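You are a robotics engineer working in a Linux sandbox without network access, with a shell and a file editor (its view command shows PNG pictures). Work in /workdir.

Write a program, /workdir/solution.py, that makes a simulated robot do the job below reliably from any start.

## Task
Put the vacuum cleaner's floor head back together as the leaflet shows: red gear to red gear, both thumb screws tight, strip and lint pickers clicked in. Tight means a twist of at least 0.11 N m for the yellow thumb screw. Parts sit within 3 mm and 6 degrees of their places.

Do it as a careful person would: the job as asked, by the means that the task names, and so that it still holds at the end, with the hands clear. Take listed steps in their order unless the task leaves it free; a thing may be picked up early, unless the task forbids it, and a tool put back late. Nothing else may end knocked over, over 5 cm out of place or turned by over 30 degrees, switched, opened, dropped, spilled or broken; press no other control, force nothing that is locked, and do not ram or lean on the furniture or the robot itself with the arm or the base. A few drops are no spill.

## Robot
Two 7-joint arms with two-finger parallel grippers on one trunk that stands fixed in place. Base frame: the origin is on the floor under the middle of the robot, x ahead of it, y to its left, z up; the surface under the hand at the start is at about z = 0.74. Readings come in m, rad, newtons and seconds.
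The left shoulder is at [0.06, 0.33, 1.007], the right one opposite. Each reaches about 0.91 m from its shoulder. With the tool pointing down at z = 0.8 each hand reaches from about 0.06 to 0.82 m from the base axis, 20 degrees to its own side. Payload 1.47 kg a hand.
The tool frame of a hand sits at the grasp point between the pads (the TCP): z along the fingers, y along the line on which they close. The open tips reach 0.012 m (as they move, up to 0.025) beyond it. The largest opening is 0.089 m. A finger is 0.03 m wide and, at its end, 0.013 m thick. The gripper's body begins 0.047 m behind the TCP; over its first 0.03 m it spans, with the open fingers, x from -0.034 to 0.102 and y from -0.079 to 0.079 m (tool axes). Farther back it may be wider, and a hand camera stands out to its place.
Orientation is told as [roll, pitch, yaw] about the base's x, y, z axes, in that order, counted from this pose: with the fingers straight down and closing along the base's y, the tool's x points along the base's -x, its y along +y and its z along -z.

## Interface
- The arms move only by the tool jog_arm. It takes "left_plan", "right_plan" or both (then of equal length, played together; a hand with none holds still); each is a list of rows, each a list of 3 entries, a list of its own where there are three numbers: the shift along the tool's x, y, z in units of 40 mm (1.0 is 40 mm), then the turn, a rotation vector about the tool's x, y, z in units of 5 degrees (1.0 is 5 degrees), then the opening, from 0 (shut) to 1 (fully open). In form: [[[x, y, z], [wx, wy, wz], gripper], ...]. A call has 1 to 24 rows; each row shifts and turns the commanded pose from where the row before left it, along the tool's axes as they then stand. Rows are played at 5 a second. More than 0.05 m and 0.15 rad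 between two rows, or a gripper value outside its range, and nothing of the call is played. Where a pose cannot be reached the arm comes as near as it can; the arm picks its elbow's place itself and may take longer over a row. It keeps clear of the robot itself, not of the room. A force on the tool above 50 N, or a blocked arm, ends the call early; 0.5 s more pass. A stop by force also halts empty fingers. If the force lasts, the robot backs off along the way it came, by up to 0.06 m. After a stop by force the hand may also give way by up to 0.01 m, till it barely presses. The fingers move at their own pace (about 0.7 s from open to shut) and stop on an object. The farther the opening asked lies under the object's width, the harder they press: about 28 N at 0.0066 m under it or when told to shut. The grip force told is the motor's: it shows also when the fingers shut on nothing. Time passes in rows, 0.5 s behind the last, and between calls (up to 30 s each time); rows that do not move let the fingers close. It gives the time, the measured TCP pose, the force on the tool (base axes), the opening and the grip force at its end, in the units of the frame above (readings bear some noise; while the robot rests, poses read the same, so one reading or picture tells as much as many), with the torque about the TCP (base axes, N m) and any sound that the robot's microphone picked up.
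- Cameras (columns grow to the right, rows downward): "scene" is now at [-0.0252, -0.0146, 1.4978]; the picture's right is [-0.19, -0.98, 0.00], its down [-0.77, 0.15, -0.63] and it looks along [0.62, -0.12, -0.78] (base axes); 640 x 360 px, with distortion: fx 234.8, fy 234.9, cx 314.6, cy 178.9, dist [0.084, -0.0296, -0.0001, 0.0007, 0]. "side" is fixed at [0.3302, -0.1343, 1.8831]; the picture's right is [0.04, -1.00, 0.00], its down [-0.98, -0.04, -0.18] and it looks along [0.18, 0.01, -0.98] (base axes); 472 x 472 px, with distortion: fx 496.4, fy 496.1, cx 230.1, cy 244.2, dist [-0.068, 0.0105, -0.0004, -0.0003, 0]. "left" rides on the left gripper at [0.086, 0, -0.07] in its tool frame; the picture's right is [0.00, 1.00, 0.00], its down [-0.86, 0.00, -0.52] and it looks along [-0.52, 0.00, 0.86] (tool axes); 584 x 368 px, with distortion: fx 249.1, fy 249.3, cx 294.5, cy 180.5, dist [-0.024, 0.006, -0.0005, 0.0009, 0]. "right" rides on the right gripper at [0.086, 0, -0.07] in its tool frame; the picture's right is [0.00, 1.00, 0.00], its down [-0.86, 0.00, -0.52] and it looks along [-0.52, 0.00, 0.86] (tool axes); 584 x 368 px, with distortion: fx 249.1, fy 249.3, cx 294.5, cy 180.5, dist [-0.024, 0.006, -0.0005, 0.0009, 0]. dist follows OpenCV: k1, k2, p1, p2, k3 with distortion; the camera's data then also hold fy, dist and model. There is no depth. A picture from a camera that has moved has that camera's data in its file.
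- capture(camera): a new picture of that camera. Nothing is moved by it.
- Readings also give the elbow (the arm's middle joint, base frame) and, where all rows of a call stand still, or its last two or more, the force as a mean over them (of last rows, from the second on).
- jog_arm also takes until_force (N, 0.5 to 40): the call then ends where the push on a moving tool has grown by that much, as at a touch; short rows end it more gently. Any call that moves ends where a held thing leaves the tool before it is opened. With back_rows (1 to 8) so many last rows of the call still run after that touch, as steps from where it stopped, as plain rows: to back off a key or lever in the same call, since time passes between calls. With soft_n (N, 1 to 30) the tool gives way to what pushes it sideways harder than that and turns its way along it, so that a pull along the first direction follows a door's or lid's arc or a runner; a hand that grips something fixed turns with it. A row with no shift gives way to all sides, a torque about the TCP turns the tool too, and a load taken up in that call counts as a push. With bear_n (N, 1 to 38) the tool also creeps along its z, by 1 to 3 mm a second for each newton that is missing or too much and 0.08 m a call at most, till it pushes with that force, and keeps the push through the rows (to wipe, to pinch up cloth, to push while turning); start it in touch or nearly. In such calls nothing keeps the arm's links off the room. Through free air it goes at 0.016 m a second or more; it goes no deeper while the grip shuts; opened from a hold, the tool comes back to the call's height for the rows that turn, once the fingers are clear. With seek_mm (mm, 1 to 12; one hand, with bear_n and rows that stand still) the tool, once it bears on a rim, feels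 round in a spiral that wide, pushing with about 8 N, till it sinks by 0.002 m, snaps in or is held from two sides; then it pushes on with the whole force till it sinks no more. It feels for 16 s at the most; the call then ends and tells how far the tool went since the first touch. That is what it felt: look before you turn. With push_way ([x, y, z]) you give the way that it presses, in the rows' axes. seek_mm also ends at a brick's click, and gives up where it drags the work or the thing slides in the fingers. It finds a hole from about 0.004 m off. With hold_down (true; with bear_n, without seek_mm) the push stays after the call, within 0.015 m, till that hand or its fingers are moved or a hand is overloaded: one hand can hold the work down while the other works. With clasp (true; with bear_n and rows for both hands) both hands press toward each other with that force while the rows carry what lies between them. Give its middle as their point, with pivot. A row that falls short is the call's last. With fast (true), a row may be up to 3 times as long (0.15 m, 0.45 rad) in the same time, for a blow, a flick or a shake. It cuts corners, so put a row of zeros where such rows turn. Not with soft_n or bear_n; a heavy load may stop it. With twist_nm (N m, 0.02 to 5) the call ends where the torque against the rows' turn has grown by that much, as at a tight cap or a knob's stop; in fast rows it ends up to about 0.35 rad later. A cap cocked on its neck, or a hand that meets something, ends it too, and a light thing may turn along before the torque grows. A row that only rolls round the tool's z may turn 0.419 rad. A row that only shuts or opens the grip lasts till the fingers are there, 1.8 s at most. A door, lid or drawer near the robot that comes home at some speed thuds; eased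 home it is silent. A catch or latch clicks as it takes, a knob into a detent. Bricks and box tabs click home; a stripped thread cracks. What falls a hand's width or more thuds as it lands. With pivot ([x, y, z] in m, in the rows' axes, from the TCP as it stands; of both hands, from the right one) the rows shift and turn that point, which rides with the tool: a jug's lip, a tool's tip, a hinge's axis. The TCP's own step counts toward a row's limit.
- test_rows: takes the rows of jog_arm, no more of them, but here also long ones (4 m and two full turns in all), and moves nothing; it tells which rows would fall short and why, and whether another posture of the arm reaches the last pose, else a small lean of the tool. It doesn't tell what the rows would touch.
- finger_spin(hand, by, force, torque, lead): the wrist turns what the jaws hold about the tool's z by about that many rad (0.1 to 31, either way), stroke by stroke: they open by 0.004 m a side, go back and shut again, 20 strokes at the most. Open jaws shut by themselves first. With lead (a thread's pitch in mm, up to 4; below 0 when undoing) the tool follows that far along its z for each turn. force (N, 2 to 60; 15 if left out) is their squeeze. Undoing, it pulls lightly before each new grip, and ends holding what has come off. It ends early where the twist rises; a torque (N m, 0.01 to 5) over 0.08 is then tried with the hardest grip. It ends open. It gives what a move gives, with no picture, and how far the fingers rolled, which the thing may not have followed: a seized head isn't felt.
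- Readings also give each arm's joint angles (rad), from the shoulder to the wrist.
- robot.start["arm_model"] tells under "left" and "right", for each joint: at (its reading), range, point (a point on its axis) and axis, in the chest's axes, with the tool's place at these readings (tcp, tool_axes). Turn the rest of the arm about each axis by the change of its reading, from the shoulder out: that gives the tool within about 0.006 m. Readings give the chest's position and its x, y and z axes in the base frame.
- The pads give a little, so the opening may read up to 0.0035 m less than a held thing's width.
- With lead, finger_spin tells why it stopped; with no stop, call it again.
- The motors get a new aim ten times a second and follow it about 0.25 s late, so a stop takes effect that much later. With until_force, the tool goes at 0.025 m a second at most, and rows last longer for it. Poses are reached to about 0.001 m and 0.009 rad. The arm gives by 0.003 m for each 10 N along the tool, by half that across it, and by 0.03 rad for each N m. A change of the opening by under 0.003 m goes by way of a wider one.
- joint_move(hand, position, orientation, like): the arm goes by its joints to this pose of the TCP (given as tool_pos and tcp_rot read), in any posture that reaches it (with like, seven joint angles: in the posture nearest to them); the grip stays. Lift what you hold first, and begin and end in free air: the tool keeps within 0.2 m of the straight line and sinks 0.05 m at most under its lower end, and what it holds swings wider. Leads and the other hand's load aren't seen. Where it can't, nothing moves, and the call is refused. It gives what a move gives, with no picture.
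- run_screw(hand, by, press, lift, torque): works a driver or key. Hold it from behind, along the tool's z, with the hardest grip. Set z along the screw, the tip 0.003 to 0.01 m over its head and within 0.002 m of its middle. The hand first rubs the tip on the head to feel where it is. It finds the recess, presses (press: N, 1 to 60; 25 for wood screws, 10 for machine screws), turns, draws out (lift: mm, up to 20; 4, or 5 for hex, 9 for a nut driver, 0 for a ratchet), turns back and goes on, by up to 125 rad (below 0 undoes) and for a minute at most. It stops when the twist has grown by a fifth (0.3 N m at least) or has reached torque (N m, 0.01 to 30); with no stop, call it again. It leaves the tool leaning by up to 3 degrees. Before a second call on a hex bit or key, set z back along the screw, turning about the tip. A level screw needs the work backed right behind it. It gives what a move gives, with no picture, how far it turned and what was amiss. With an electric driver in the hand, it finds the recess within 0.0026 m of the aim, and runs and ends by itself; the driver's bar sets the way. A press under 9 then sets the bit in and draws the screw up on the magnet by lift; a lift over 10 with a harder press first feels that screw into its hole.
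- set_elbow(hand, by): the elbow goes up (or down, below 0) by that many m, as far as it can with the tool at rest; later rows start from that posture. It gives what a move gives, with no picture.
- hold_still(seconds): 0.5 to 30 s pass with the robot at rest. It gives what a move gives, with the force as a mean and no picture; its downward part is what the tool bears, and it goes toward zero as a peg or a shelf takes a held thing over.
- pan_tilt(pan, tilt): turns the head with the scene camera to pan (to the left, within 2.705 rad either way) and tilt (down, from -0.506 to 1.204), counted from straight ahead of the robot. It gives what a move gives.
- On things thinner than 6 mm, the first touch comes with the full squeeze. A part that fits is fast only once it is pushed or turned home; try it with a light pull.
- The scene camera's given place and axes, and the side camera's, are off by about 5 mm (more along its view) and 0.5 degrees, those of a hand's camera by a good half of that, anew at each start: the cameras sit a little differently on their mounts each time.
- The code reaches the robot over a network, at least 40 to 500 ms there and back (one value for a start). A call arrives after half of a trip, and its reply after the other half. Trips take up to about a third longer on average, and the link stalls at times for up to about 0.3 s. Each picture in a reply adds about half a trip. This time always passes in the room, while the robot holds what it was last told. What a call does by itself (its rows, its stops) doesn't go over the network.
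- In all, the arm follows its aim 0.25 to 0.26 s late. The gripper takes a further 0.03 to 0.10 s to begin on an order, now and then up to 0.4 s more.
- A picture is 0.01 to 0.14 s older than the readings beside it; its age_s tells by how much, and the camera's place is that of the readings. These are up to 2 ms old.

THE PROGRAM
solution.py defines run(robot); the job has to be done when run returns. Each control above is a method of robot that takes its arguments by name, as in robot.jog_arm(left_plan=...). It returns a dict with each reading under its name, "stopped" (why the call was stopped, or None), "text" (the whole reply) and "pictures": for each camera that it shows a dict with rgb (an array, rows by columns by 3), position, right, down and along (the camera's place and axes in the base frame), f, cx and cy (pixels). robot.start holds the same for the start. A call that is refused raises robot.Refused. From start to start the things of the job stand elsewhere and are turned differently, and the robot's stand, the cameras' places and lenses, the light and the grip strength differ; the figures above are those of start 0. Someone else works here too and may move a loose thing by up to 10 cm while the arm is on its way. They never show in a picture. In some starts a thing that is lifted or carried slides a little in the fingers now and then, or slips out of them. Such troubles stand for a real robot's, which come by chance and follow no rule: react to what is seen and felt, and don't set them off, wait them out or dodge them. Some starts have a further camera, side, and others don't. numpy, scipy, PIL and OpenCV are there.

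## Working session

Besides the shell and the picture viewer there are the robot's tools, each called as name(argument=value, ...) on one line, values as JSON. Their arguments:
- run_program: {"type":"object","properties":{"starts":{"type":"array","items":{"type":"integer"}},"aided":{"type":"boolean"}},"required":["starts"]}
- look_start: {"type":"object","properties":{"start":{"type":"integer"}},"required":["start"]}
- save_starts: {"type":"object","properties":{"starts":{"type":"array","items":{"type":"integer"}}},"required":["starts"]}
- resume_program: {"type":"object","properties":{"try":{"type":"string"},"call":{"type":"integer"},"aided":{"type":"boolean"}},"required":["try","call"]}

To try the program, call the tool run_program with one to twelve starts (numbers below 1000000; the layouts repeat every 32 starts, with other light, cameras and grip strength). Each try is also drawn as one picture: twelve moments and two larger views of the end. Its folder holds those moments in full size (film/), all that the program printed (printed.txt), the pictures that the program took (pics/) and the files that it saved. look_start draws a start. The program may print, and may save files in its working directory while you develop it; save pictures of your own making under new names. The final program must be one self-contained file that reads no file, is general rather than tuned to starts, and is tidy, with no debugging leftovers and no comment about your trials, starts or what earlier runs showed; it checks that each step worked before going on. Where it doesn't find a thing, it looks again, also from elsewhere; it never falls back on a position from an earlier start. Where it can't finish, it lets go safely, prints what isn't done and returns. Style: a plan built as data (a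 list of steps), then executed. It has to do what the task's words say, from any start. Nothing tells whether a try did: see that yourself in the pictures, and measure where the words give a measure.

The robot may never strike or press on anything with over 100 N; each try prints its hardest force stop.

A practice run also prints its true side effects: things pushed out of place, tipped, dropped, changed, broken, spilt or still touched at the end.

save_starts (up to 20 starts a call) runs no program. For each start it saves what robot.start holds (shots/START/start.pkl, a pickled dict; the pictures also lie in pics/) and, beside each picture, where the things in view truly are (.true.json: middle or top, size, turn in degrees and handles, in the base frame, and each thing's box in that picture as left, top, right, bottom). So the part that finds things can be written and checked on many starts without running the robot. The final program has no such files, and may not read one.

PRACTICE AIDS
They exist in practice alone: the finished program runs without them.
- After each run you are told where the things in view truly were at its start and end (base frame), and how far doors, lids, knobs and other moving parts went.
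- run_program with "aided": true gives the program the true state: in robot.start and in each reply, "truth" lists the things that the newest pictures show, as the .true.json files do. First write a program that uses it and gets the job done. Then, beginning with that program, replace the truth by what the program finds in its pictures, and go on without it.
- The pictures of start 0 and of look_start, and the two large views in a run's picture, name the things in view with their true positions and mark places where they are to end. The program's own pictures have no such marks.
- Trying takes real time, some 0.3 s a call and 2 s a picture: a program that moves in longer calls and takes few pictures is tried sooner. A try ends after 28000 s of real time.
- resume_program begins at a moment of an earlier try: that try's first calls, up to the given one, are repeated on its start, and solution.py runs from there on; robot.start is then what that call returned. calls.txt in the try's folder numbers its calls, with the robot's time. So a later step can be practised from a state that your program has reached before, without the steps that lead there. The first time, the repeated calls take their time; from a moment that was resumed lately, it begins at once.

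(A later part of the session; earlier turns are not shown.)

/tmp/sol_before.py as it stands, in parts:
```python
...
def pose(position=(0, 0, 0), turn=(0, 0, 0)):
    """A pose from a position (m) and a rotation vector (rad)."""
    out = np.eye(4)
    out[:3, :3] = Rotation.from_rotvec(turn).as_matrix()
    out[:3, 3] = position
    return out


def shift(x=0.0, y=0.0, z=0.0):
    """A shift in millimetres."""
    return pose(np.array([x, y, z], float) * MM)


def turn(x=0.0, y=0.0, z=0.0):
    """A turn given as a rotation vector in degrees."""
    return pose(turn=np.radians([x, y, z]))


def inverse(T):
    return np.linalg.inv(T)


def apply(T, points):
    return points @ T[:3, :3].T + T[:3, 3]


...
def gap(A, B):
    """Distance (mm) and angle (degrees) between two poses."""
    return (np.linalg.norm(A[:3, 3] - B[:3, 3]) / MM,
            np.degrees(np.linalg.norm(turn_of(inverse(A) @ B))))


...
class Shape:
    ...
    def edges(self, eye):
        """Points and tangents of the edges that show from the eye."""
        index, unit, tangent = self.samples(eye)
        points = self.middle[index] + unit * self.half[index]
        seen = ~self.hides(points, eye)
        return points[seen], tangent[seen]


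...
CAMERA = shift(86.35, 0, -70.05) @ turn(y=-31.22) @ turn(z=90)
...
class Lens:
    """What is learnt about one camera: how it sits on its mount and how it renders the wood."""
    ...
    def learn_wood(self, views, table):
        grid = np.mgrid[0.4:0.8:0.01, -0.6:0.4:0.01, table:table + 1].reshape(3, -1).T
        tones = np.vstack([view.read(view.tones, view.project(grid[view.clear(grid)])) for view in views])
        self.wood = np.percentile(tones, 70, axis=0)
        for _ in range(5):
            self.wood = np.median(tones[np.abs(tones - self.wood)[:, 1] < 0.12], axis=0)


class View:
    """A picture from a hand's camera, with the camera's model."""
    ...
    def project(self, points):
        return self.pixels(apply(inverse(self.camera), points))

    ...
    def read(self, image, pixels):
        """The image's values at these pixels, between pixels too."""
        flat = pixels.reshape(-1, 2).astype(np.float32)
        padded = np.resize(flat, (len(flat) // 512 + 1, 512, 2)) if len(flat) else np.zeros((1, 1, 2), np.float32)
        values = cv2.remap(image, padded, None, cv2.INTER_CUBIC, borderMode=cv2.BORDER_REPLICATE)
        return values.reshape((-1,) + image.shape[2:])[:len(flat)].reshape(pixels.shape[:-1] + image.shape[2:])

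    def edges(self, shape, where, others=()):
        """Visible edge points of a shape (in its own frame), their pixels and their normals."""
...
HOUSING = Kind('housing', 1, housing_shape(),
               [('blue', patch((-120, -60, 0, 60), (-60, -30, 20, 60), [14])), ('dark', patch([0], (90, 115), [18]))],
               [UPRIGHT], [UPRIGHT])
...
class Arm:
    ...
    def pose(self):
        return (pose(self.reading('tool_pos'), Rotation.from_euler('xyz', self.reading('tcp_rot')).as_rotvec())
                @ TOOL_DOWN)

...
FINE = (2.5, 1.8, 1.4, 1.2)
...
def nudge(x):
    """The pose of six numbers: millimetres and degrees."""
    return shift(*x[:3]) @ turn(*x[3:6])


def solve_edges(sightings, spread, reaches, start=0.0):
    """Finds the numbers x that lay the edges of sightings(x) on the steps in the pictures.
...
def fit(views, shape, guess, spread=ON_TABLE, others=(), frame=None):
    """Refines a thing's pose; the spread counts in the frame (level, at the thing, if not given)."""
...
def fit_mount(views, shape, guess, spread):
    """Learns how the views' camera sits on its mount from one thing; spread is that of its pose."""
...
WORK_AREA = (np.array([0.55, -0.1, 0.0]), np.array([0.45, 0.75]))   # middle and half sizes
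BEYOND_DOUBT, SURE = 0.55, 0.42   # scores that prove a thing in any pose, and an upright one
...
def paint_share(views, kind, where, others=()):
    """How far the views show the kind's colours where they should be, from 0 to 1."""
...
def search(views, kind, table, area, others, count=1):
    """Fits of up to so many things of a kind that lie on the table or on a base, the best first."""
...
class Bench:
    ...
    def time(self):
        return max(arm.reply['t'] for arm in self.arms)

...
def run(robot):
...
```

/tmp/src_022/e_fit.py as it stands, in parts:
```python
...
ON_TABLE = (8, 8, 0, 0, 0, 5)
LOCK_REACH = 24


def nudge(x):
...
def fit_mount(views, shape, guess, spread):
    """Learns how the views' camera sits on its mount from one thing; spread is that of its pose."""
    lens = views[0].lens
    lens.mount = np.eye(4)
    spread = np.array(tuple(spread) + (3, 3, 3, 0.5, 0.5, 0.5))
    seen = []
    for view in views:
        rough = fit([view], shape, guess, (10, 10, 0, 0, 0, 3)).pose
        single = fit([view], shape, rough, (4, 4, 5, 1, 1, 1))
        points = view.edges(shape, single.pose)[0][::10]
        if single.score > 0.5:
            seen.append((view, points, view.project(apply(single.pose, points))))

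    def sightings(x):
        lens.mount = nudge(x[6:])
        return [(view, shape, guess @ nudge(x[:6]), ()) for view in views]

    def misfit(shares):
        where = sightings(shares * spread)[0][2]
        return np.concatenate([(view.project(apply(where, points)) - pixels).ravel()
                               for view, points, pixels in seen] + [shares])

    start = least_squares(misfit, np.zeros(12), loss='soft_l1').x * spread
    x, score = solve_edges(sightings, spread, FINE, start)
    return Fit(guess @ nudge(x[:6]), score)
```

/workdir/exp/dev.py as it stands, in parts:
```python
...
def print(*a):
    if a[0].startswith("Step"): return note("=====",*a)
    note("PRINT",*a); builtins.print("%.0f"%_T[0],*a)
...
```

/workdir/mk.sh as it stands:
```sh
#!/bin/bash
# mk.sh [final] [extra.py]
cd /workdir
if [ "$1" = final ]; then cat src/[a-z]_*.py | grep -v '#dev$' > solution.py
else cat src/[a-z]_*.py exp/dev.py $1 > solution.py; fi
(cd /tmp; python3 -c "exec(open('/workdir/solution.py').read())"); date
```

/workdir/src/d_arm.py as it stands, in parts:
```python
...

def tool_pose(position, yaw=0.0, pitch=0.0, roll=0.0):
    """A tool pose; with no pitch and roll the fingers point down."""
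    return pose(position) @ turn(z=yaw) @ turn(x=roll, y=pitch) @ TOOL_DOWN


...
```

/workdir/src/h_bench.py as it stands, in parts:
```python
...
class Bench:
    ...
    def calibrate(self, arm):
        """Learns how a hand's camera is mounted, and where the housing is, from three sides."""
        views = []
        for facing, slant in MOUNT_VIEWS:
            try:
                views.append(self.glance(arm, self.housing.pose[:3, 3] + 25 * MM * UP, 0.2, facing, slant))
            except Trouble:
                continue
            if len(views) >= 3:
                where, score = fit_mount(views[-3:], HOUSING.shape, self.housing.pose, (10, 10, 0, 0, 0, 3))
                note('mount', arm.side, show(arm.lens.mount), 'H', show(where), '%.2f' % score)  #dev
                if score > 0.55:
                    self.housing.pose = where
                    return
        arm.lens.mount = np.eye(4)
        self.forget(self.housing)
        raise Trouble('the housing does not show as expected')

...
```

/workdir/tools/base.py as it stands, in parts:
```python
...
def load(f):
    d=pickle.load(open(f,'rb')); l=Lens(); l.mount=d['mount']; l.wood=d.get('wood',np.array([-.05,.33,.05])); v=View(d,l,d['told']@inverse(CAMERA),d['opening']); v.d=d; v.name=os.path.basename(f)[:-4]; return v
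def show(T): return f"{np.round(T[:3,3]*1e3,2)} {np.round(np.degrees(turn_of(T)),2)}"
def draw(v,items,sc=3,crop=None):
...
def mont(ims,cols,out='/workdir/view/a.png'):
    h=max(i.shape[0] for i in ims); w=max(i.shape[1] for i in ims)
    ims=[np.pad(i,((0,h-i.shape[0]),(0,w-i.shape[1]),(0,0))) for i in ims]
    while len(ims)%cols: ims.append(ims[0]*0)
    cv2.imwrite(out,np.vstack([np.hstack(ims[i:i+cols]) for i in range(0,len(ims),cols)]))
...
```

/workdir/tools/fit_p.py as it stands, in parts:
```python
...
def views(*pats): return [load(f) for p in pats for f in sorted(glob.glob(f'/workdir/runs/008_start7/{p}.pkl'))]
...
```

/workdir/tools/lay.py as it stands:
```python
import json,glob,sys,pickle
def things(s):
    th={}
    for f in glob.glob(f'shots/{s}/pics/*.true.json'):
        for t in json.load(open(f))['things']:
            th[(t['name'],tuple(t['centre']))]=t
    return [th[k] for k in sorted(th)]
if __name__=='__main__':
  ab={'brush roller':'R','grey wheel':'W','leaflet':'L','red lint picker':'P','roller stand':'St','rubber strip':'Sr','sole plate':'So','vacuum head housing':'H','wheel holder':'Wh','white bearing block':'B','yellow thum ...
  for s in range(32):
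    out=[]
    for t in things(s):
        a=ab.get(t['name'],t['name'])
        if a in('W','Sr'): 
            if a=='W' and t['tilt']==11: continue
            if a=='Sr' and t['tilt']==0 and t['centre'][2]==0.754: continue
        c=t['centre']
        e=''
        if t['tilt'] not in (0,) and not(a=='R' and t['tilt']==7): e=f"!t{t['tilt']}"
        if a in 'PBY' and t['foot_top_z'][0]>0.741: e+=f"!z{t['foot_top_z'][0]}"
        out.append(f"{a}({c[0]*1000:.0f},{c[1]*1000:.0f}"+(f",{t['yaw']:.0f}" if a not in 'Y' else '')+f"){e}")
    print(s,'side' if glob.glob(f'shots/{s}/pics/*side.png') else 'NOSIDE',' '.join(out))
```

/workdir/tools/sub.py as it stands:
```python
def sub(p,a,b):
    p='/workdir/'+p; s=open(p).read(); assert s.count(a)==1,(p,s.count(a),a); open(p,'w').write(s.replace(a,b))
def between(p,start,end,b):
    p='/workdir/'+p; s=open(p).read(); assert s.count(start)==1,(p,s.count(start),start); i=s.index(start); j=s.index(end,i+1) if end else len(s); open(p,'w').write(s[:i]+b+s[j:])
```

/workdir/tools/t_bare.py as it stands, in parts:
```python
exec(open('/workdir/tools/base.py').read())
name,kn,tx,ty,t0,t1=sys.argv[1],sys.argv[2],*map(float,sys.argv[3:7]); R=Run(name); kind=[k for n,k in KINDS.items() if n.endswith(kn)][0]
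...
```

View /workdir/view/a.png

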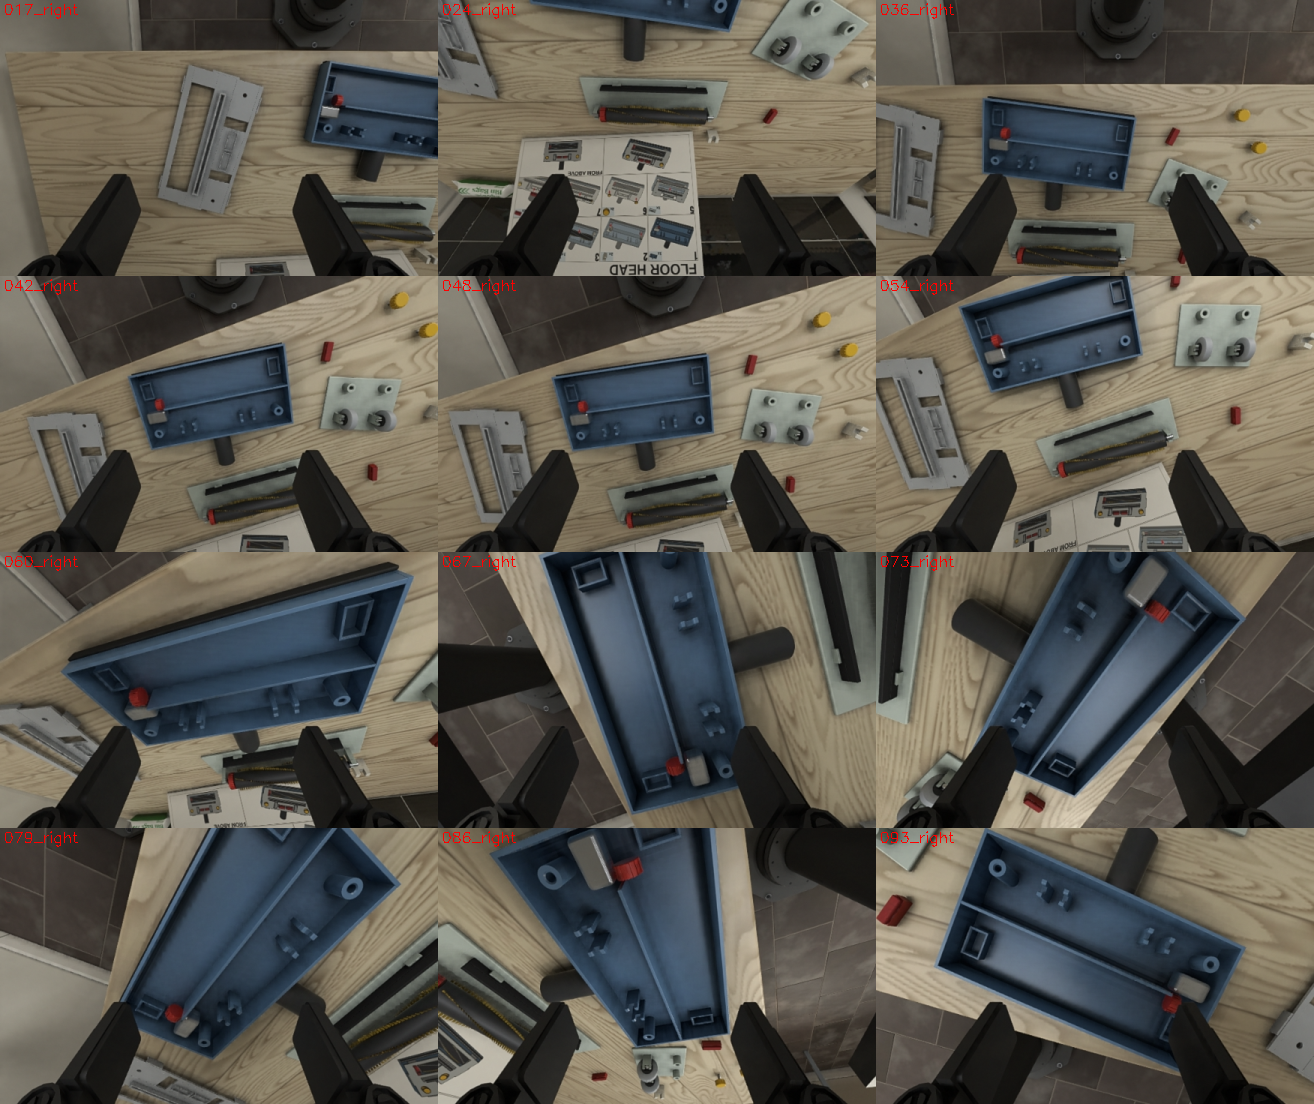

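```bash
cd /workdir; sed -n 1,75p src/i_work.py; cat exp/dev.py
```

```text
# ------------------------------------------------------------------ handling one part

Seating = namedtuple('Seating', 'kind seats mouth let_go tops click')
TOUCH, PUSH = 4.0, 10.0   # N
HOVER = 66.0              # mm over the table at which a load waits
PROUD = 1.6               # mm that a part may seem to stand over its seat
THREAD = 6.0              # mm that a thumb screw sinks as it is turned home


def take(bench, move):
    """Picks a thing up as the Move tells."""
    arm, thing, grasp, hold = move.arm, move.thing, move.grasp, move.hold
    goal = thing.pose @ hold.tool
    note('TAKE', thing.kind.name, arm.side, 'cost %.1f lean %.0f w %.0f' % (move.cost, lean_of(goal), grasp.width), show(thing.pose))  #dev
    bench.go(arm, backed(goal, 45), hold.gap, goal)
    if not bench.confirm(thing, arm.look()):
        raise Trouble(f'the {thing.kind.name} is not where it was')
    goal = thing.pose @ hold.tool
    if not hand_fits(goal, hold.gap, bench.table, bench.bodies(thing), 0):
        raise Trouble(f'the {thing.kind.name} needs another grasp')
    arm.settle(backed(goal, 22), 0.7)
    met = arm.move(goal, 4, until_force=TOUCH + 1) and gap(arm.pose, goal)[0] > 2.5
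    if met:
        arm.shunned.append(goal)
    else:
        arm.settle(goal, 0.5)
    if met or not -min(2.5, grasp.width / 2) < arm.grip(0) - grasp.width < 1.8:
        st(arm, 'bad grip', goal)  #dev
        arm.grip(hold.gap)
        arm.move(backed(goal, 45), 10)
        bench.missed.append(Thing(thing.kind, thing.pose))
        bench.forget(thing)
        raise Trouble(f'the fingers did not get the {thing.kind.name}')
    st(arm, 'shut', goal)  #dev
    bench.things.remove(thing)
    take_over(arm, thing, grasp, goal)
    if arm.move(raised(arm.aim, 25), 8, until_force=15):
        raise Trouble(f'the {thing.kind.name} did not come up')


def take_over(arm, thing, grasp, goal):
    """Makes a thing the load of the hand that has just shut on it, about at the goal."""
    error = inverse(arm.pose) @ goal
    held = pose(error[:3, 3] * (1, 0, 1), turn_of(error) * (0, 1, 0)) @ inverse(grasp.tool)
    arm.load = Load(thing.kind, grasp.width, held, thing)
    arm.load.memorise(arm.look())


def has_load(bench, arm):
    """Whether the hand still holds its part; a part that has fallen is noted as lying below."""
    if arm.load and arm.opening < 0.5 * arm.load.width:
        note('DROPPED', arm.load.kind.name, show(arm.pose))  #dev
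        bench.last_seen[arm.load.kind.name] = apply(arm.pose @ arm.load.held, arm.load.kind.shape.centre)
        arm.load = None
    return arm.load is not None


def look_at_load(bench, arm):
    view = arm.look()
    if not has_load(bench, arm):
        raise Trouble('the part slipped out of the fingers')
    arm.load.follow(view)
    return view


def bring(bench, arm, hover, goal):
    """Brings the load to a hovering pose. A wheel travels aslant, so that it cannot roll away should it fall."""
    load = arm.load
    if load.kind is WHEEL and tilt_of(WHEEL, arm.aim @ load.held) < FALLEN and gap(arm.aim, hover)[0] > 40:
        slants = [shift(z=25) @ turn(x=side * 28) @ shift(z=-25) for side in SIDES]
        slant = min(slants, key=lambda one: max(arm.overreach(T @ one) for T in (arm.aim, hover)))
        arm.move(arm.drawn_in(raised(arm.aim @ slant, 5)))
        bench.go(arm, hover @ slant)

import pickle,sys,builtins
CAP=[2600]
_LOG=open('log.txt','w'); _T=[0.0]; _LOOKS=[]; _LAST=[None]; _R=[None]
def note(*a): _LOG.write('%6.1f '%_T[0]+' '.join(map(str,a))+'\n'); _LOG.flush()
def print(*a):
    if a[0].startswith("Step"): return note("=====",*a)
    note("PRINT",*a); builtins.print("%.0f"%_T[0],*a)
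def _f(v): return '['+' '.join('%.1f'%x for x in v)+']'
def show(T): return _f(T[:3,3]*1e3)+_f(np.degrees(turn_of(T)))
def delta(A,B,world=0):
    if world: return _f((A[:3,3]-B[:3,3])*1e3)+_f(np.degrees(turn_of(A@inverse(B))))
    return show(shift(z=-20)@A@inverse(B)@shift(z=20))
def st(a,tag='',g=None):
    r=a.reply
    note('  ',tag,delta(a.pose,g,1) if g is not None else show(a.pose),'F',_f(a.force),'w %.1f'%a.opening,[l[:150] for l in r['text'].split('\n') if l and not l.startswith(('t:','left','right','chest','head pan','stopped in row'))] or '', 'STOP' if r['stopped'] else '')
class Spy:
    def __init__(s,r): s.__dict__['r']=r
    def __getattr__(s,k):
        f=getattr(s.r,k)
        if k in('start','Refused'): return f
        def g(**a):
            if _T[0]>CAP[0]: CAP[0]=1e9; raise Stuck('dev time cap')
            r=f(**a); _T[0]=r.get('t',_T[0]) or _T[0]
            if k=='capture': _LAST[0]=r
            if k=='test_rows' and 'would fall short' in r['text']: note('test_rows',r['text'][:260].replace('\n',' | '))
            for l in r['text'].split('\n'):
                if l.startswith('heard'): note('   ',l)
            return r
        return g
_init=Arm.__init__
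def _dev_init(self,robot,*a,**k): _init(self,Spy(robot),*a,**k)
Arm.__init__=_dev_init
_look=Arm.look
def _dev_look(self):
    v=_look(self); d={k:x for k,x in _LAST[0]['pictures'][self.side].items() if k!='rgb'}
    b=_R[0]
    d.update(tcp=self.pose,joints=self.reading('joint angles'),side=self.side,opening=self.opening+(3 if self.load else 0),t=_T[0],mount=self.lens.mount,wood=self.lens.wood,things=[(t.kind.name,t.pose,t.base and t.base.kind.name) for t in b.things],load=self.load and (self.load.kind.name,self.load.held,self.load.seen),truth=_LAST[0].get('truth'))
    note('look #%d'%len(_LOOKS),self.side,'j',' '.join('%.0f'%x for x in np.degrees(self.reading('joint angles')))); _LOOKS.append(d); pickle.dump(_LOOKS,open('looks.pkl','wb'))
    return v
Arm.look=_dev_look
def dev_start(b): _R[0]=b
def check_truth(b): pass
def dev_end(b): note('END',[(t.kind.name,show(t.pose)) for t in b.things if t.kind is HOUSING])
```

```bash
cd /workdir; grep -n "def survey" -A32 src/i_work.py; cat > tools/pv.py <<'E'
# views from a final run's pics (no looks.pkl)
exec(open('/workdir/tools/base.py').read())
import json
def pics(run,side=None):
    L={'right':Lens(),'left':Lens()}; V=[]
    for f in sorted(glob.glob(f'/workdir/runs/{run.replace("_","_start")}/pics/*.png'),key=lambda f:int(os.path.basename(f).split('_')[0])):
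        n,s=os.path.basename(f)[:-4].split('_')
        if n=='000' or (side and s!=side): continue
        d=json.load(open(f[:-3]+'json')); d['rgb']=cv2.imread(f)[...,::-1].copy()
        T=np.eye(4); R=np.array([d['right'],d['down'],d['along']]).T; u,_,vt=np.linalg.svd(R); T[:3,:3]=u@vt; T[:3,3]=d['position']
        v=View(d,L[s],T@inverse(CAMERA),89); v.name=n+s[0]; v.side=s; V.append(v)
    for s in L:
        W=[v for v in V if v.side==s][:3]
        if W: L[s].learn_wood(W,.74)
    return V
E
cat > /tmp/t1.py <<'E'
exec(open('/workdir/tools/pv.py').read())
V=pics('029_109')
print(V[0].lens.wood)
T=pose((0.54,-0.195,.74))@turn(z=-98)@shift(y=-28.5)
print('truth',show(T))
for f in search(V[:3],HOUSING,.74,WORK_AREA,[],1): print('search',show(f.pose),f.score, paint_share(V[:3],HOUSING,f.pose))
for v in V[:14]:
    f=fit([v],HOUSING.shape,T,(10,10,0,0,0,3)); g=fit([v],HOUSING.shape,f.pose,(4,4,5,1,1,1))
    print(v.name,'%.2f %.2f'%(f.score,g.score),show(g.pose))
for i in range(6,10):
    f=fit_mount(V[i:i+3],HOUSING.shape,T,(10,10,0,0,0,3)); print(i,f.score,show(f.pose),show(V[0].lens.mount))
mont([draw(v,[(HOUSING.shape,f.pose)],1.2) for v in V[8:12]],2)
E
OMP_NUM_THREADS=1 python3 /tmp/t1.py
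```

```text
417:def survey(bench):
418-    """Finds all things and learns how the cameras are mounted."""
419-    right, left = bench.arms
420-    bench.things, bench.overview = [], []
421-    bench.look_over(right)
422-    for kind in (HOUSING, LEAFLET):
423-        if not bench.spot(kind, bench.overview, WORK_AREA):
424-            bench.hunt(kind)
425-    bench.calibrate(right)
426-    bench.forget(bench.all(LEAFLET)[0])
427-    if not bench.spot(LEAFLET, bench.overview, WORK_AREA):
428-        bench.hunt(LEAFLET)
429-    bench.look_over(left)
430-    bench.calibrate(left)
431-    for kinds in ((PLATE, STAND, HOLDER), (ROLLER, STRIP, WHEEL, SCREW, PICKER, BLOCK)):
432-        for kind in [kind for kind in kinds if not bench.spot(kind, bench.overview, WORK_AREA)]:
433-            bench.hunt(kind, untouched=True)
434-    sideways = np.concatenate([apply(where, shape.points)[:, 1] for shape, where in bench.bodies()])
435-    bench.span = sideways.min() - 0.03, sideways.max() + 0.03
436-
437-
438-def next_move(bench, parts, targets, let_go):
439-    """The part and the target to go on with, and the Move that joins them (None if no single one does)."""
440-    moves = {(part, target): best_move(bench.arms, part, [(0, target)], let_go, bench.table, bench.bodies(part))
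441-             for part in parts for target in targets}
442-
443-    def cost(pair):
444-        return moves[pair].cost if moves[pair] else 40
445-
446-    pairings = [list(zip(parts, order)) for order in itertools.permutations(targets)]
447-    part, target = min(min(pairings, key=lambda pairs: sum(map(cost, pairs))), key=cost)
448-    return part, target, moves[part, target]
449-
[-0.00647248  0.2637      0.05052936]
truth [ 511.78 -191.03  740.  ] [ -0.  -0. -98.]
search [ 510.92 -192.49  740.  ] [ -0.    -0.   -98.67] 0.3420813700312776 1.0
017r 0.52 0.70 [ 509.83 -193.94  751.61] [  0.13  -0.28 -97.69]
024r 0.63 0.78 [ 504.58 -194.16  747.88] [  0.42  -0.68 -97.63]
036r 0.38 0.71 [ 509.31 -194.32  752.13] [  0.28  -0.25 -97.63]
042r 0.44 0.50 [ 510.34 -192.1   746.76] [ -0.98   1.51 -97.57]
048r 0.44 0.51 [ 510.26 -192.76  747.7 ] [ -1.11   1.6  -97.63]
054r 0.44 0.61 [ 508.27 -192.51  750.51] [  1.93   0.93 -97.76]
060r 0.27 0.35 [ 510.12 -186.93  743.68] [-9.000e-02 -2.000e-01 -9.777e+01]
067r 0.34 0.39 [ 515.36 -187.49  738.14] [ -1.05   0.6  -97.61]
073r 0.35 0.42 [ 519.33 -195.52  738.15] [ -0.68   0.47 -97.74]
079r 0.29 0.42 [ 511.04 -194.37  744.65] [ -0.34  -0.73 -98.19]
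086r 0.32 0.38 [ 520.03 -187.22  741.24] [  1.01  -0.8  -97.48]
093r 0.32 0.41 [ 518.44 -177.63  737.52] [ -0.33   0.41 -97.59]
100r 0.47 0.65 [ 510.64 -192.54  749.33] [  0.6   -0.4  -97.66]
107r 0.61 0.77 [ 504.73 -194.31  747.54] [  0.57  -0.85 -97.63]
6 0.2798818746715672 [ 511.9 -190.7  740. ] [ -0.    -0.   -97.36] [0.81 2.48 1.04] [ 0.85 -0.32 -0.52]
7 0.2397897917322153 [ 511.38 -190.67  740.  ] [ -0.    -0.   -97.71] [2.62 2.75 0.16] [ 0.73 -0.68 -0.46]
8 0.2739959197243397 [ 511.14 -190.86  740.  ] [ -0.    -0.   -98.09] [1.11 1.17 1.57] [ 0.39 -0.26  0.12]
9 0.27809835223696056 [ 511.3  -190.51  740.  ] [ -0.   -0.  -98.3] [2.01 3.13 1.37] [ 0.77 -0.54  0.05]
```

```bash
cd /workdir; cat > /tmp/t2.py <<'E'
exec(open('/workdir/tools/pv.py').read())
V=pics('029_109')
T=pose((0.54,-0.195,.74))@turn(z=-98)@shift(y=-28.5)
L=V[0].lens
for dz in (-15,-10,-5,0,5,10,15):
    L.mount=shift(z=dz)
    print(dz,[ '%.2f'%fit([v],HOUSING.shape,T,(10,10,0,0,0,3)).score for v in V[:12]])
E
OMP_NUM_THREADS=1 python3 /tmp/t2.py; grep -h " mount " runs/02[2-8]*/log.txt | awk '{print $3,$4,$5,$6,$7,$8,$NF}' | sed 's/\]\[/ /;s/[][]//g' | python3 -c "
import sys,numpy as np
A=np.array([[float(x) for x in l.split()[1:]] for l in sys.stdin]); print(len(A)); G=A[A[:,-1]>.55]; print(len(G)); print(G.mean(0).round(2),G.std(0).round(2),G.min(0),G.max(0)); print(A[A[:,-1]<=.62])"
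```

```text
-15 ['0.47', '0.33', '0.34', '0.39', '0.36', '0.46', '0.19', '0.24', '0.28', '0.25', '0.23', '0.32']
-10 ['0.50', '0.53', '0.37', '0.44', '0.42', '0.43', '0.23', '0.29', '0.29', '0.21', '0.31', '0.31']
-5 ['0.44', '0.61', '0.41', '0.38', '0.45', '0.43', '0.24', '0.31', '0.33', '0.26', '0.28', '0.33']
0 ['0.52', '0.63', '0.38', '0.44', '0.44', '0.44', '0.27', '0.34', '0.35', '0.29', '0.32', '0.32']
5 ['0.61', '0.66', '0.42', '0.43', '0.47', '0.50', '0.33', '0.36', '0.37', '0.38', '0.41', '0.40']
10 ['0.68', '0.75', '0.58', '0.64', '0.62', '0.65', '0.41', '0.44', '0.39', '0.36', '0.44', '0.40']
15 ['0.80', '0.76', '0.60', '0.66', '0.65', '0.70', '0.49', '0.44', '0.56', '0.49', '0.50', '0.49']
104
104
[-0.15  0.66 -0.5   0.12  0.06 -0.07  0.72] [1.79 1.56 3.36 0.2  0.21 0.22 0.04] [-3.6  -2.7  -7.7  -0.4  -0.5  -0.7   0.61] [4.1  4.   7.1  0.6  0.8  0.4  0.77]
[[ 2.5   0.7  -5.3  -0.1   0.   -0.    0.61]]
```

```bash
cd /workdir; cat > /tmp/t2.py <<'E'
exec(open('/workdir/tools/pv.py').read())
V=pics('029_109')
T=pose((0.54,-0.195,.74))@turn(z=-98)@shift(y=-28.5)
L=V[0].lens
W=V[6:12]
def go(W,start,spread,foc):
    f0=[v.focal.copy() for v in W]
    def sightings(x):
        L.mount=nudge(x[6:12])
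        for v,f in zip(W,f0): v.focal=f*(1+x[12]/100)
        return [(v,HOUSING.shape,T@nudge(x[:6]),()) for v in W]
    x,s=solve_edges(sightings,spread+[foc],(6,5,4,4,3,3)+FINE*2,np.array(start,float))
    print(np.round(x,2),round(s,2)); return x,f0
for dz in (12,16,20):
  for foc in (0,5):
    x,f0=go(W,[0]*8+[dz,0,0,0,0],[10,10,0,0,0,3,10,10,30,1,1,1],foc)
    for v,f in zip(W,f0): v.focal=f
E
OMP_NUM_THREADS=1 python3 /tmp/t2.py; cat runs/029_start109/pics/000_right.json; echo; cat runs/029_start109/pics/000_left.json;echo; for s in 107 100 120; do cat runs/029_start$s/pics/000_right.json; echo; done
```

```text
[ 0.17  0.37  0.    0.    0.    0.2   2.94 -0.67 12.65 -0.04 -0.    0.11
  0.  ] 0.72
[ 0.17  0.36  0.    0.    0.    0.2   3.06 -0.9  11.36 -0.12 -0.04  0.1
  0.73] 0.72
[ 0.17  0.37  0.    0.    0.    0.2   2.94 -0.67 12.65 -0.04 -0.    0.11
  0.  ] 0.72
[ 0.17  0.36  0.    0.    0.    0.2   3.06 -0.9  11.36 -0.12 -0.04  0.1
  0.73] 0.72
[ 0.17  0.37  0.    0.    0.    0.2   2.94 -0.67 12.65 -0.04 -0.    0.11
  0.  ] 0.72
[ 0.17  0.36  0.    0.    0.    0.2   3.06 -0.9  11.37 -0.12 -0.04  0.1
  0.72] 0.72
{"position": [0.466, -0.3098, 1.0944], "right": [0.0021, 1.0, -0.0007], "down": [0.856, -0.0014, 0.5169], "along": [0.5169, -0.0017, -0.856], "f": 249.1, "cx": 294.5, "cy": 180.5, "fy": 249.3, "dist": [-0.024, 0.006, -0.0005, 0.0009, 0], "model": "radial", "age_s": 0.125}
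{"position": [0.3345, 0.193, 1.1526], "right": [0.0012, 1.0, -0.0006], "down": [0.8566, -0.0007, 0.5159], "along": [0.5159, -0.0011, -0.8566], "f": 249.1, "cx": 294.5, "cy": 180.5, "fy": 249.3, "dist": [-0.024, 0.006, -0.0005, 0.0009, 0], "model": "radial", "age_s": 0.108}
{"position": [0.3219, -0.2172, 1.1297], "right": [0.0001, 1.0, -0.001], "down": [0.855, 0.0004, 0.5185], "along": [0.5185, -0.0009, -0.855], "f": 249.1, "cx": 294.5, "cy": 180.5, "fy": 249.3, "dist": [-0.024, 0.006, -0.0005, 0.0009, 0], "model": "radial", "age_s": 0.083}
{"position": [0.3134, -0.2973, 1.1612], "right": [0.0024, 1.0, -0.002], "down": [0.8558, -0.001, 0.5173], "along": [0.5173, -0.0028, -0.8558], "f": 249.1, "cx": 294.5, "cy": 180.5, "fy": 249.3, "dist": [-0.024, 0.006, -0.0005, 0.0009, 0], "model": "radial", "age_s": 0.038}
{"position": [0.4041, -0.1117, 1.0562], "right": [-0.0007, 1.0, 0.0016], "down": [0.8564, -0.0003, 0.5163], "along": [0.5163, 0.0018, -0.8564], "f": 249.1, "cx": 294.5, "cy": 180.5, "fy": 249.3, "dist": [-0.024, 0.006, -0.0005, 0.0009, 0], "model": "radial", "age_s": 0.036}
```

```bash
cd /workdir; cp -r src /tmp/src_029; cat > /tmp/p.py <<'E'
exec(open('/workdir/tools/sub.py').read())
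sub('src/e_fit.py','''    lens = views[0].lens
    lens.mount = np.eye(4)
    spread = np.array(tuple(spread) + (3, 3, 3, 0.5, 0.5, 0.5))
    seen = []
    for view in views:
        rough = fit([view], shape, guess, (10, 10, 0, 0, 0, 3)).pose
        single = fit([view], shape, rough, (4, 4, 5, 1, 1, 1))
        points = view.edges(shape, single.pose)[0][::10]
        if single.score > 0.5:
            seen.append((view, points, view.project(apply(single.pose, points))))

''','''    lens = views[0].lens
    spread = np.array(tuple(spread) + MOUNT_SPREAD)

    def match(view, depth):
        """Score, edge points and their pixels in one view, for a camera that sits so far (mm) along its axis."""
        lens.mount = shift(z=depth)
        rough = fit([view], shape, guess, (14, 14, 0, 0, 0, 3)).pose
        where, score = fit([view], shape, rough, (4, 4, 5, 1, 1, 1))
        points = view.edges(shape, where)[0][::10]
        return score, view, points, view.project(apply(where, points))

    matches = [max((match(view, depth) for depth in MOUNT_DEPTHS), key=lambda one: one[0]) for view in views]
    seen = [one[1:] for one in matches if one[0] > 0.5]

''')
sub('src/e_fit.py','''LOCK_REACH = 24
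''','''LOCK_REACH = 24
MOUNT_SPREAD, MOUNT_DEPTHS = (3, 3, 5, 0.5, 0.5, 0.5), (-18, -12, -6, 0, 6, 12, 18)
''')
E
python3 /tmp/p.py; cat > /tmp/t3.py <<'E'
exec(open('/workdir/tools/pv.py').read())
import time
new=fit_mount
ns=dict(globals()); exec(open('/tmp/src_029/e_fit.py').read(),ns); old=ns['fit_mount']
rng=np.random.default_rng(int(sys.argv[1]))
for s in sys.argv[1:]:
    V=pics('029_'+s); R=[v for v in V if v.side=='right']; Lf=[v for v in V if v.side=='left']
    g=search(R[:3],HOUSING,.74,WORK_AREA,[],1)[0]
    for W in ([R[6:9]] if s=='109' else [R[3:6],Lf[3:6]]):
        a=old(W,HOUSING.shape,g.pose,(10,10,0,0,0,3)); ma=W[0].lens.mount
        t=time.process_time(); b=new(W,HOUSING.shape,g.pose,(10,10,0,0,0,3)); mb=W[0].lens.mount; t=time.process_time()-t
        out=[]
        tools=[v.tool for v in W]
        for dz in (-20,-13,13,20):
            want=nudge(np.r_[rng.normal(0,3,2),dz,rng.normal(0,.35,3)])
            for v,T in zip(W,tools): v.tool=T@CAMERA@mb@inverse(want)@inverse(CAMERA); v.past_hand=None
            gg=pose(np.r_[rng.normal(0,.004,2),0])@b.pose@turn(z=rng.normal(0,.7))
            c=new(W,HOUSING.shape,gg,(10,10,0,0,0,3)); out.append('%.2f/%.1f'%(c.score,gap(W[0].lens.mount,want)[0]))
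        W[0].lens.mount=np.eye(4)
        print(s,W[0].name,'search %.2f old %.2f new %.2f %.1fs'%(g.score,a.score,b.score,t),_f(mb[:3,3]*1e3),'d %.2f'%gap(ma,mb)[0],out,flush=True)
E
export OMP_NUM_THREADS=1; python3 /tmp/t3.py 109 107 120 121 122 124 > /tmp/a.txt & python3 /tmp/t3.py 125 127 100 103 112 118 > /tmp/b.txt; wait; cat /tmp/a.txt /tmp/b.txt
```

```text
109 060r search 0.34 old 0.23 new 0.72 3.9s [3.2 -0.8 12.6] d 11.47 ['0.71/0.3', '0.71/0.2', '0.73/0.1', '0.72/0.2']
107 032r search 0.57 old 0.68 new 0.68 3.9s [-0.4 0.1 2.5] d 0.00 ['0.67/0.3', '0.68/0.5', '0.67/0.1', '0.66/0.0']
107 072l search 0.57 old 0.35 new 0.68 3.4s [1.5 -0.8 8.9] d 8.76 ['0.67/0.3', '0.67/0.2', '0.68/0.1', '0.68/0.3']
120 037r search 0.66 old 0.68 new 0.68 3.5s [-0.1 -3.1 1.5] d 0.01 ['0.68/0.4', '0.68/0.4', '0.67/0.3', '0.67/0.4']
120 077l search 0.66 old 0.77 new 0.77 3.6s [2.9 0.3 3.7] d 0.00 ['0.76/0.0', '0.76/0.2', '0.76/0.1', '0.76/0.0']
121 036r search 0.62 old 0.73 new 0.73 3.4s [0.9 -0.0 -0.5] d 0.00 ['0.72/0.3', '0.72/0.1', '0.71/0.2', '0.71/0.1']
121 076l search 0.62 old 0.72 new 0.72 3.4s [-1.6 -0.7 -6.6] d 0.01 ['0.71/0.4', '0.72/0.2', '0.72/0.1', '0.72/0.2']
122 032r search 0.41 old 0.63 new 0.63 3.4s [0.6 0.1 3.4] d 0.01 ['0.63/0.1', '0.63/0.1', '0.63/0.0', '0.62/0.0']
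122 078l search 0.41 old 0.73 new 0.73 3.4s [-0.0 -0.6 2.1] d 0.00 ['0.72/0.3', '0.72/0.2', '0.72/0.0', '0.72/0.1']
124 032r search 0.57 old 0.74 new 0.74 3.4s [-0.7 -2.7 -3.4] d 0.00 ['0.74/0.2', '0.74/0.2', '0.72/0.2', '0.72/0.0']
124 071l search 0.57 old 0.69 new 0.69 3.4s [0.5 -0.0 -0.4] d 0.01 ['0.68/0.3', '0.68/0.1', '0.68/0.2', '0.68/0.3']
125 032r search 0.51 old 0.67 new 0.67 3.9s [0.4 1.2 2.6] d 0.00 ['0.66/0.2', '0.67/0.2', '0.67/0.2', '0.66/0.0']
125 071l search 0.51 old 0.75 new 0.75 3.7s [-1.8 -0.8 -4.2] d 0.00 ['0.75/0.2', '0.75/0.1', '0.75/0.1', '0.74/0.1']
127 033r search 0.53 old 0.74 new 0.74 3.5s [3.0 0.1 3.5] d 0.00 ['0.75/0.3', '0.75/0.3', '0.74/0.1', '0.73/0.0']
127 073l search 0.53 old 0.62 new 0.62 3.6s [1.1 0.2 0.5] d 0.01 ['0.61/0.2', '0.61/0.1', '0.62/0.1', '0.62/0.3']
100 032r search 0.47 old 0.69 new 0.69 3.4s [1.0 1.7 -1.4] d 0.01 ['0.68/0.2', '0.68/0.3', '0.68/0.1', '0.67/0.2']
100 072l search 0.47 old 0.66 new 0.66 3.3s [3.6 0.2 2.5] d 0.01 ['0.66/0.3', '0.66/0.2', '0.65/0.2', '0.66/0.1']
103 035r search 0.74 old 0.72 new 0.72 4.4s [-2.1 0.3 0.1] d 0.00 ['0.73/0.2', '0.72/0.1', '0.71/0.1', '0.70/0.1']
103 076l search 0.74 old 0.76 new 0.76 3.4s [-4.0 -1.3 0.6] d 0.00 ['0.76/0.2', '0.76/0.2', '0.76/0.2', '0.75/0.2']
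112 033r search 0.61 old 0.73 new 0.73 3.5s [1.0 -0.0 -0.7] d 0.00 ['0.73/0.2', '0.73/0.1', '0.72/0.1', '0.71/0.1']
112 074l search 0.61 old 0.72 new 0.72 3.6s [1.5 1.4 0.5] d 0.01 ['0.72/0.1', '0.72/0.4', '0.70/0.0', '0.71/0.1']
118 039r search 0.33 old 0.60 new 0.60 3.1s [0.3 0.3 5.9] d 0.47 ['0.60/2.4', '0.60/1.3', '0.60/0.5', '0.60/0.6']
118 102l search 0.33 old 0.72 new 0.72 3.4s [0.4 3.3 1.9] d 0.00 ['0.70/0.1', '0.71/0.1', '0.71/0.0', '0.70/0.1']
```

```bash
cd /workdir; cat > /tmp/p.py <<'E'
exec(open('/workdir/tools/sub.py').read())
sub('src/h_bench.py','''                if score > 0.55:
''','''                if score > BEYOND_DOUBT - 0.03 * (len(views) - 3):
''')
sub('exp/dev.py','CAP=[2600]','CAP=[3600]')
E
python3 /tmp/p.py; ./mk.sh
```

```text
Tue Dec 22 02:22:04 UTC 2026
```

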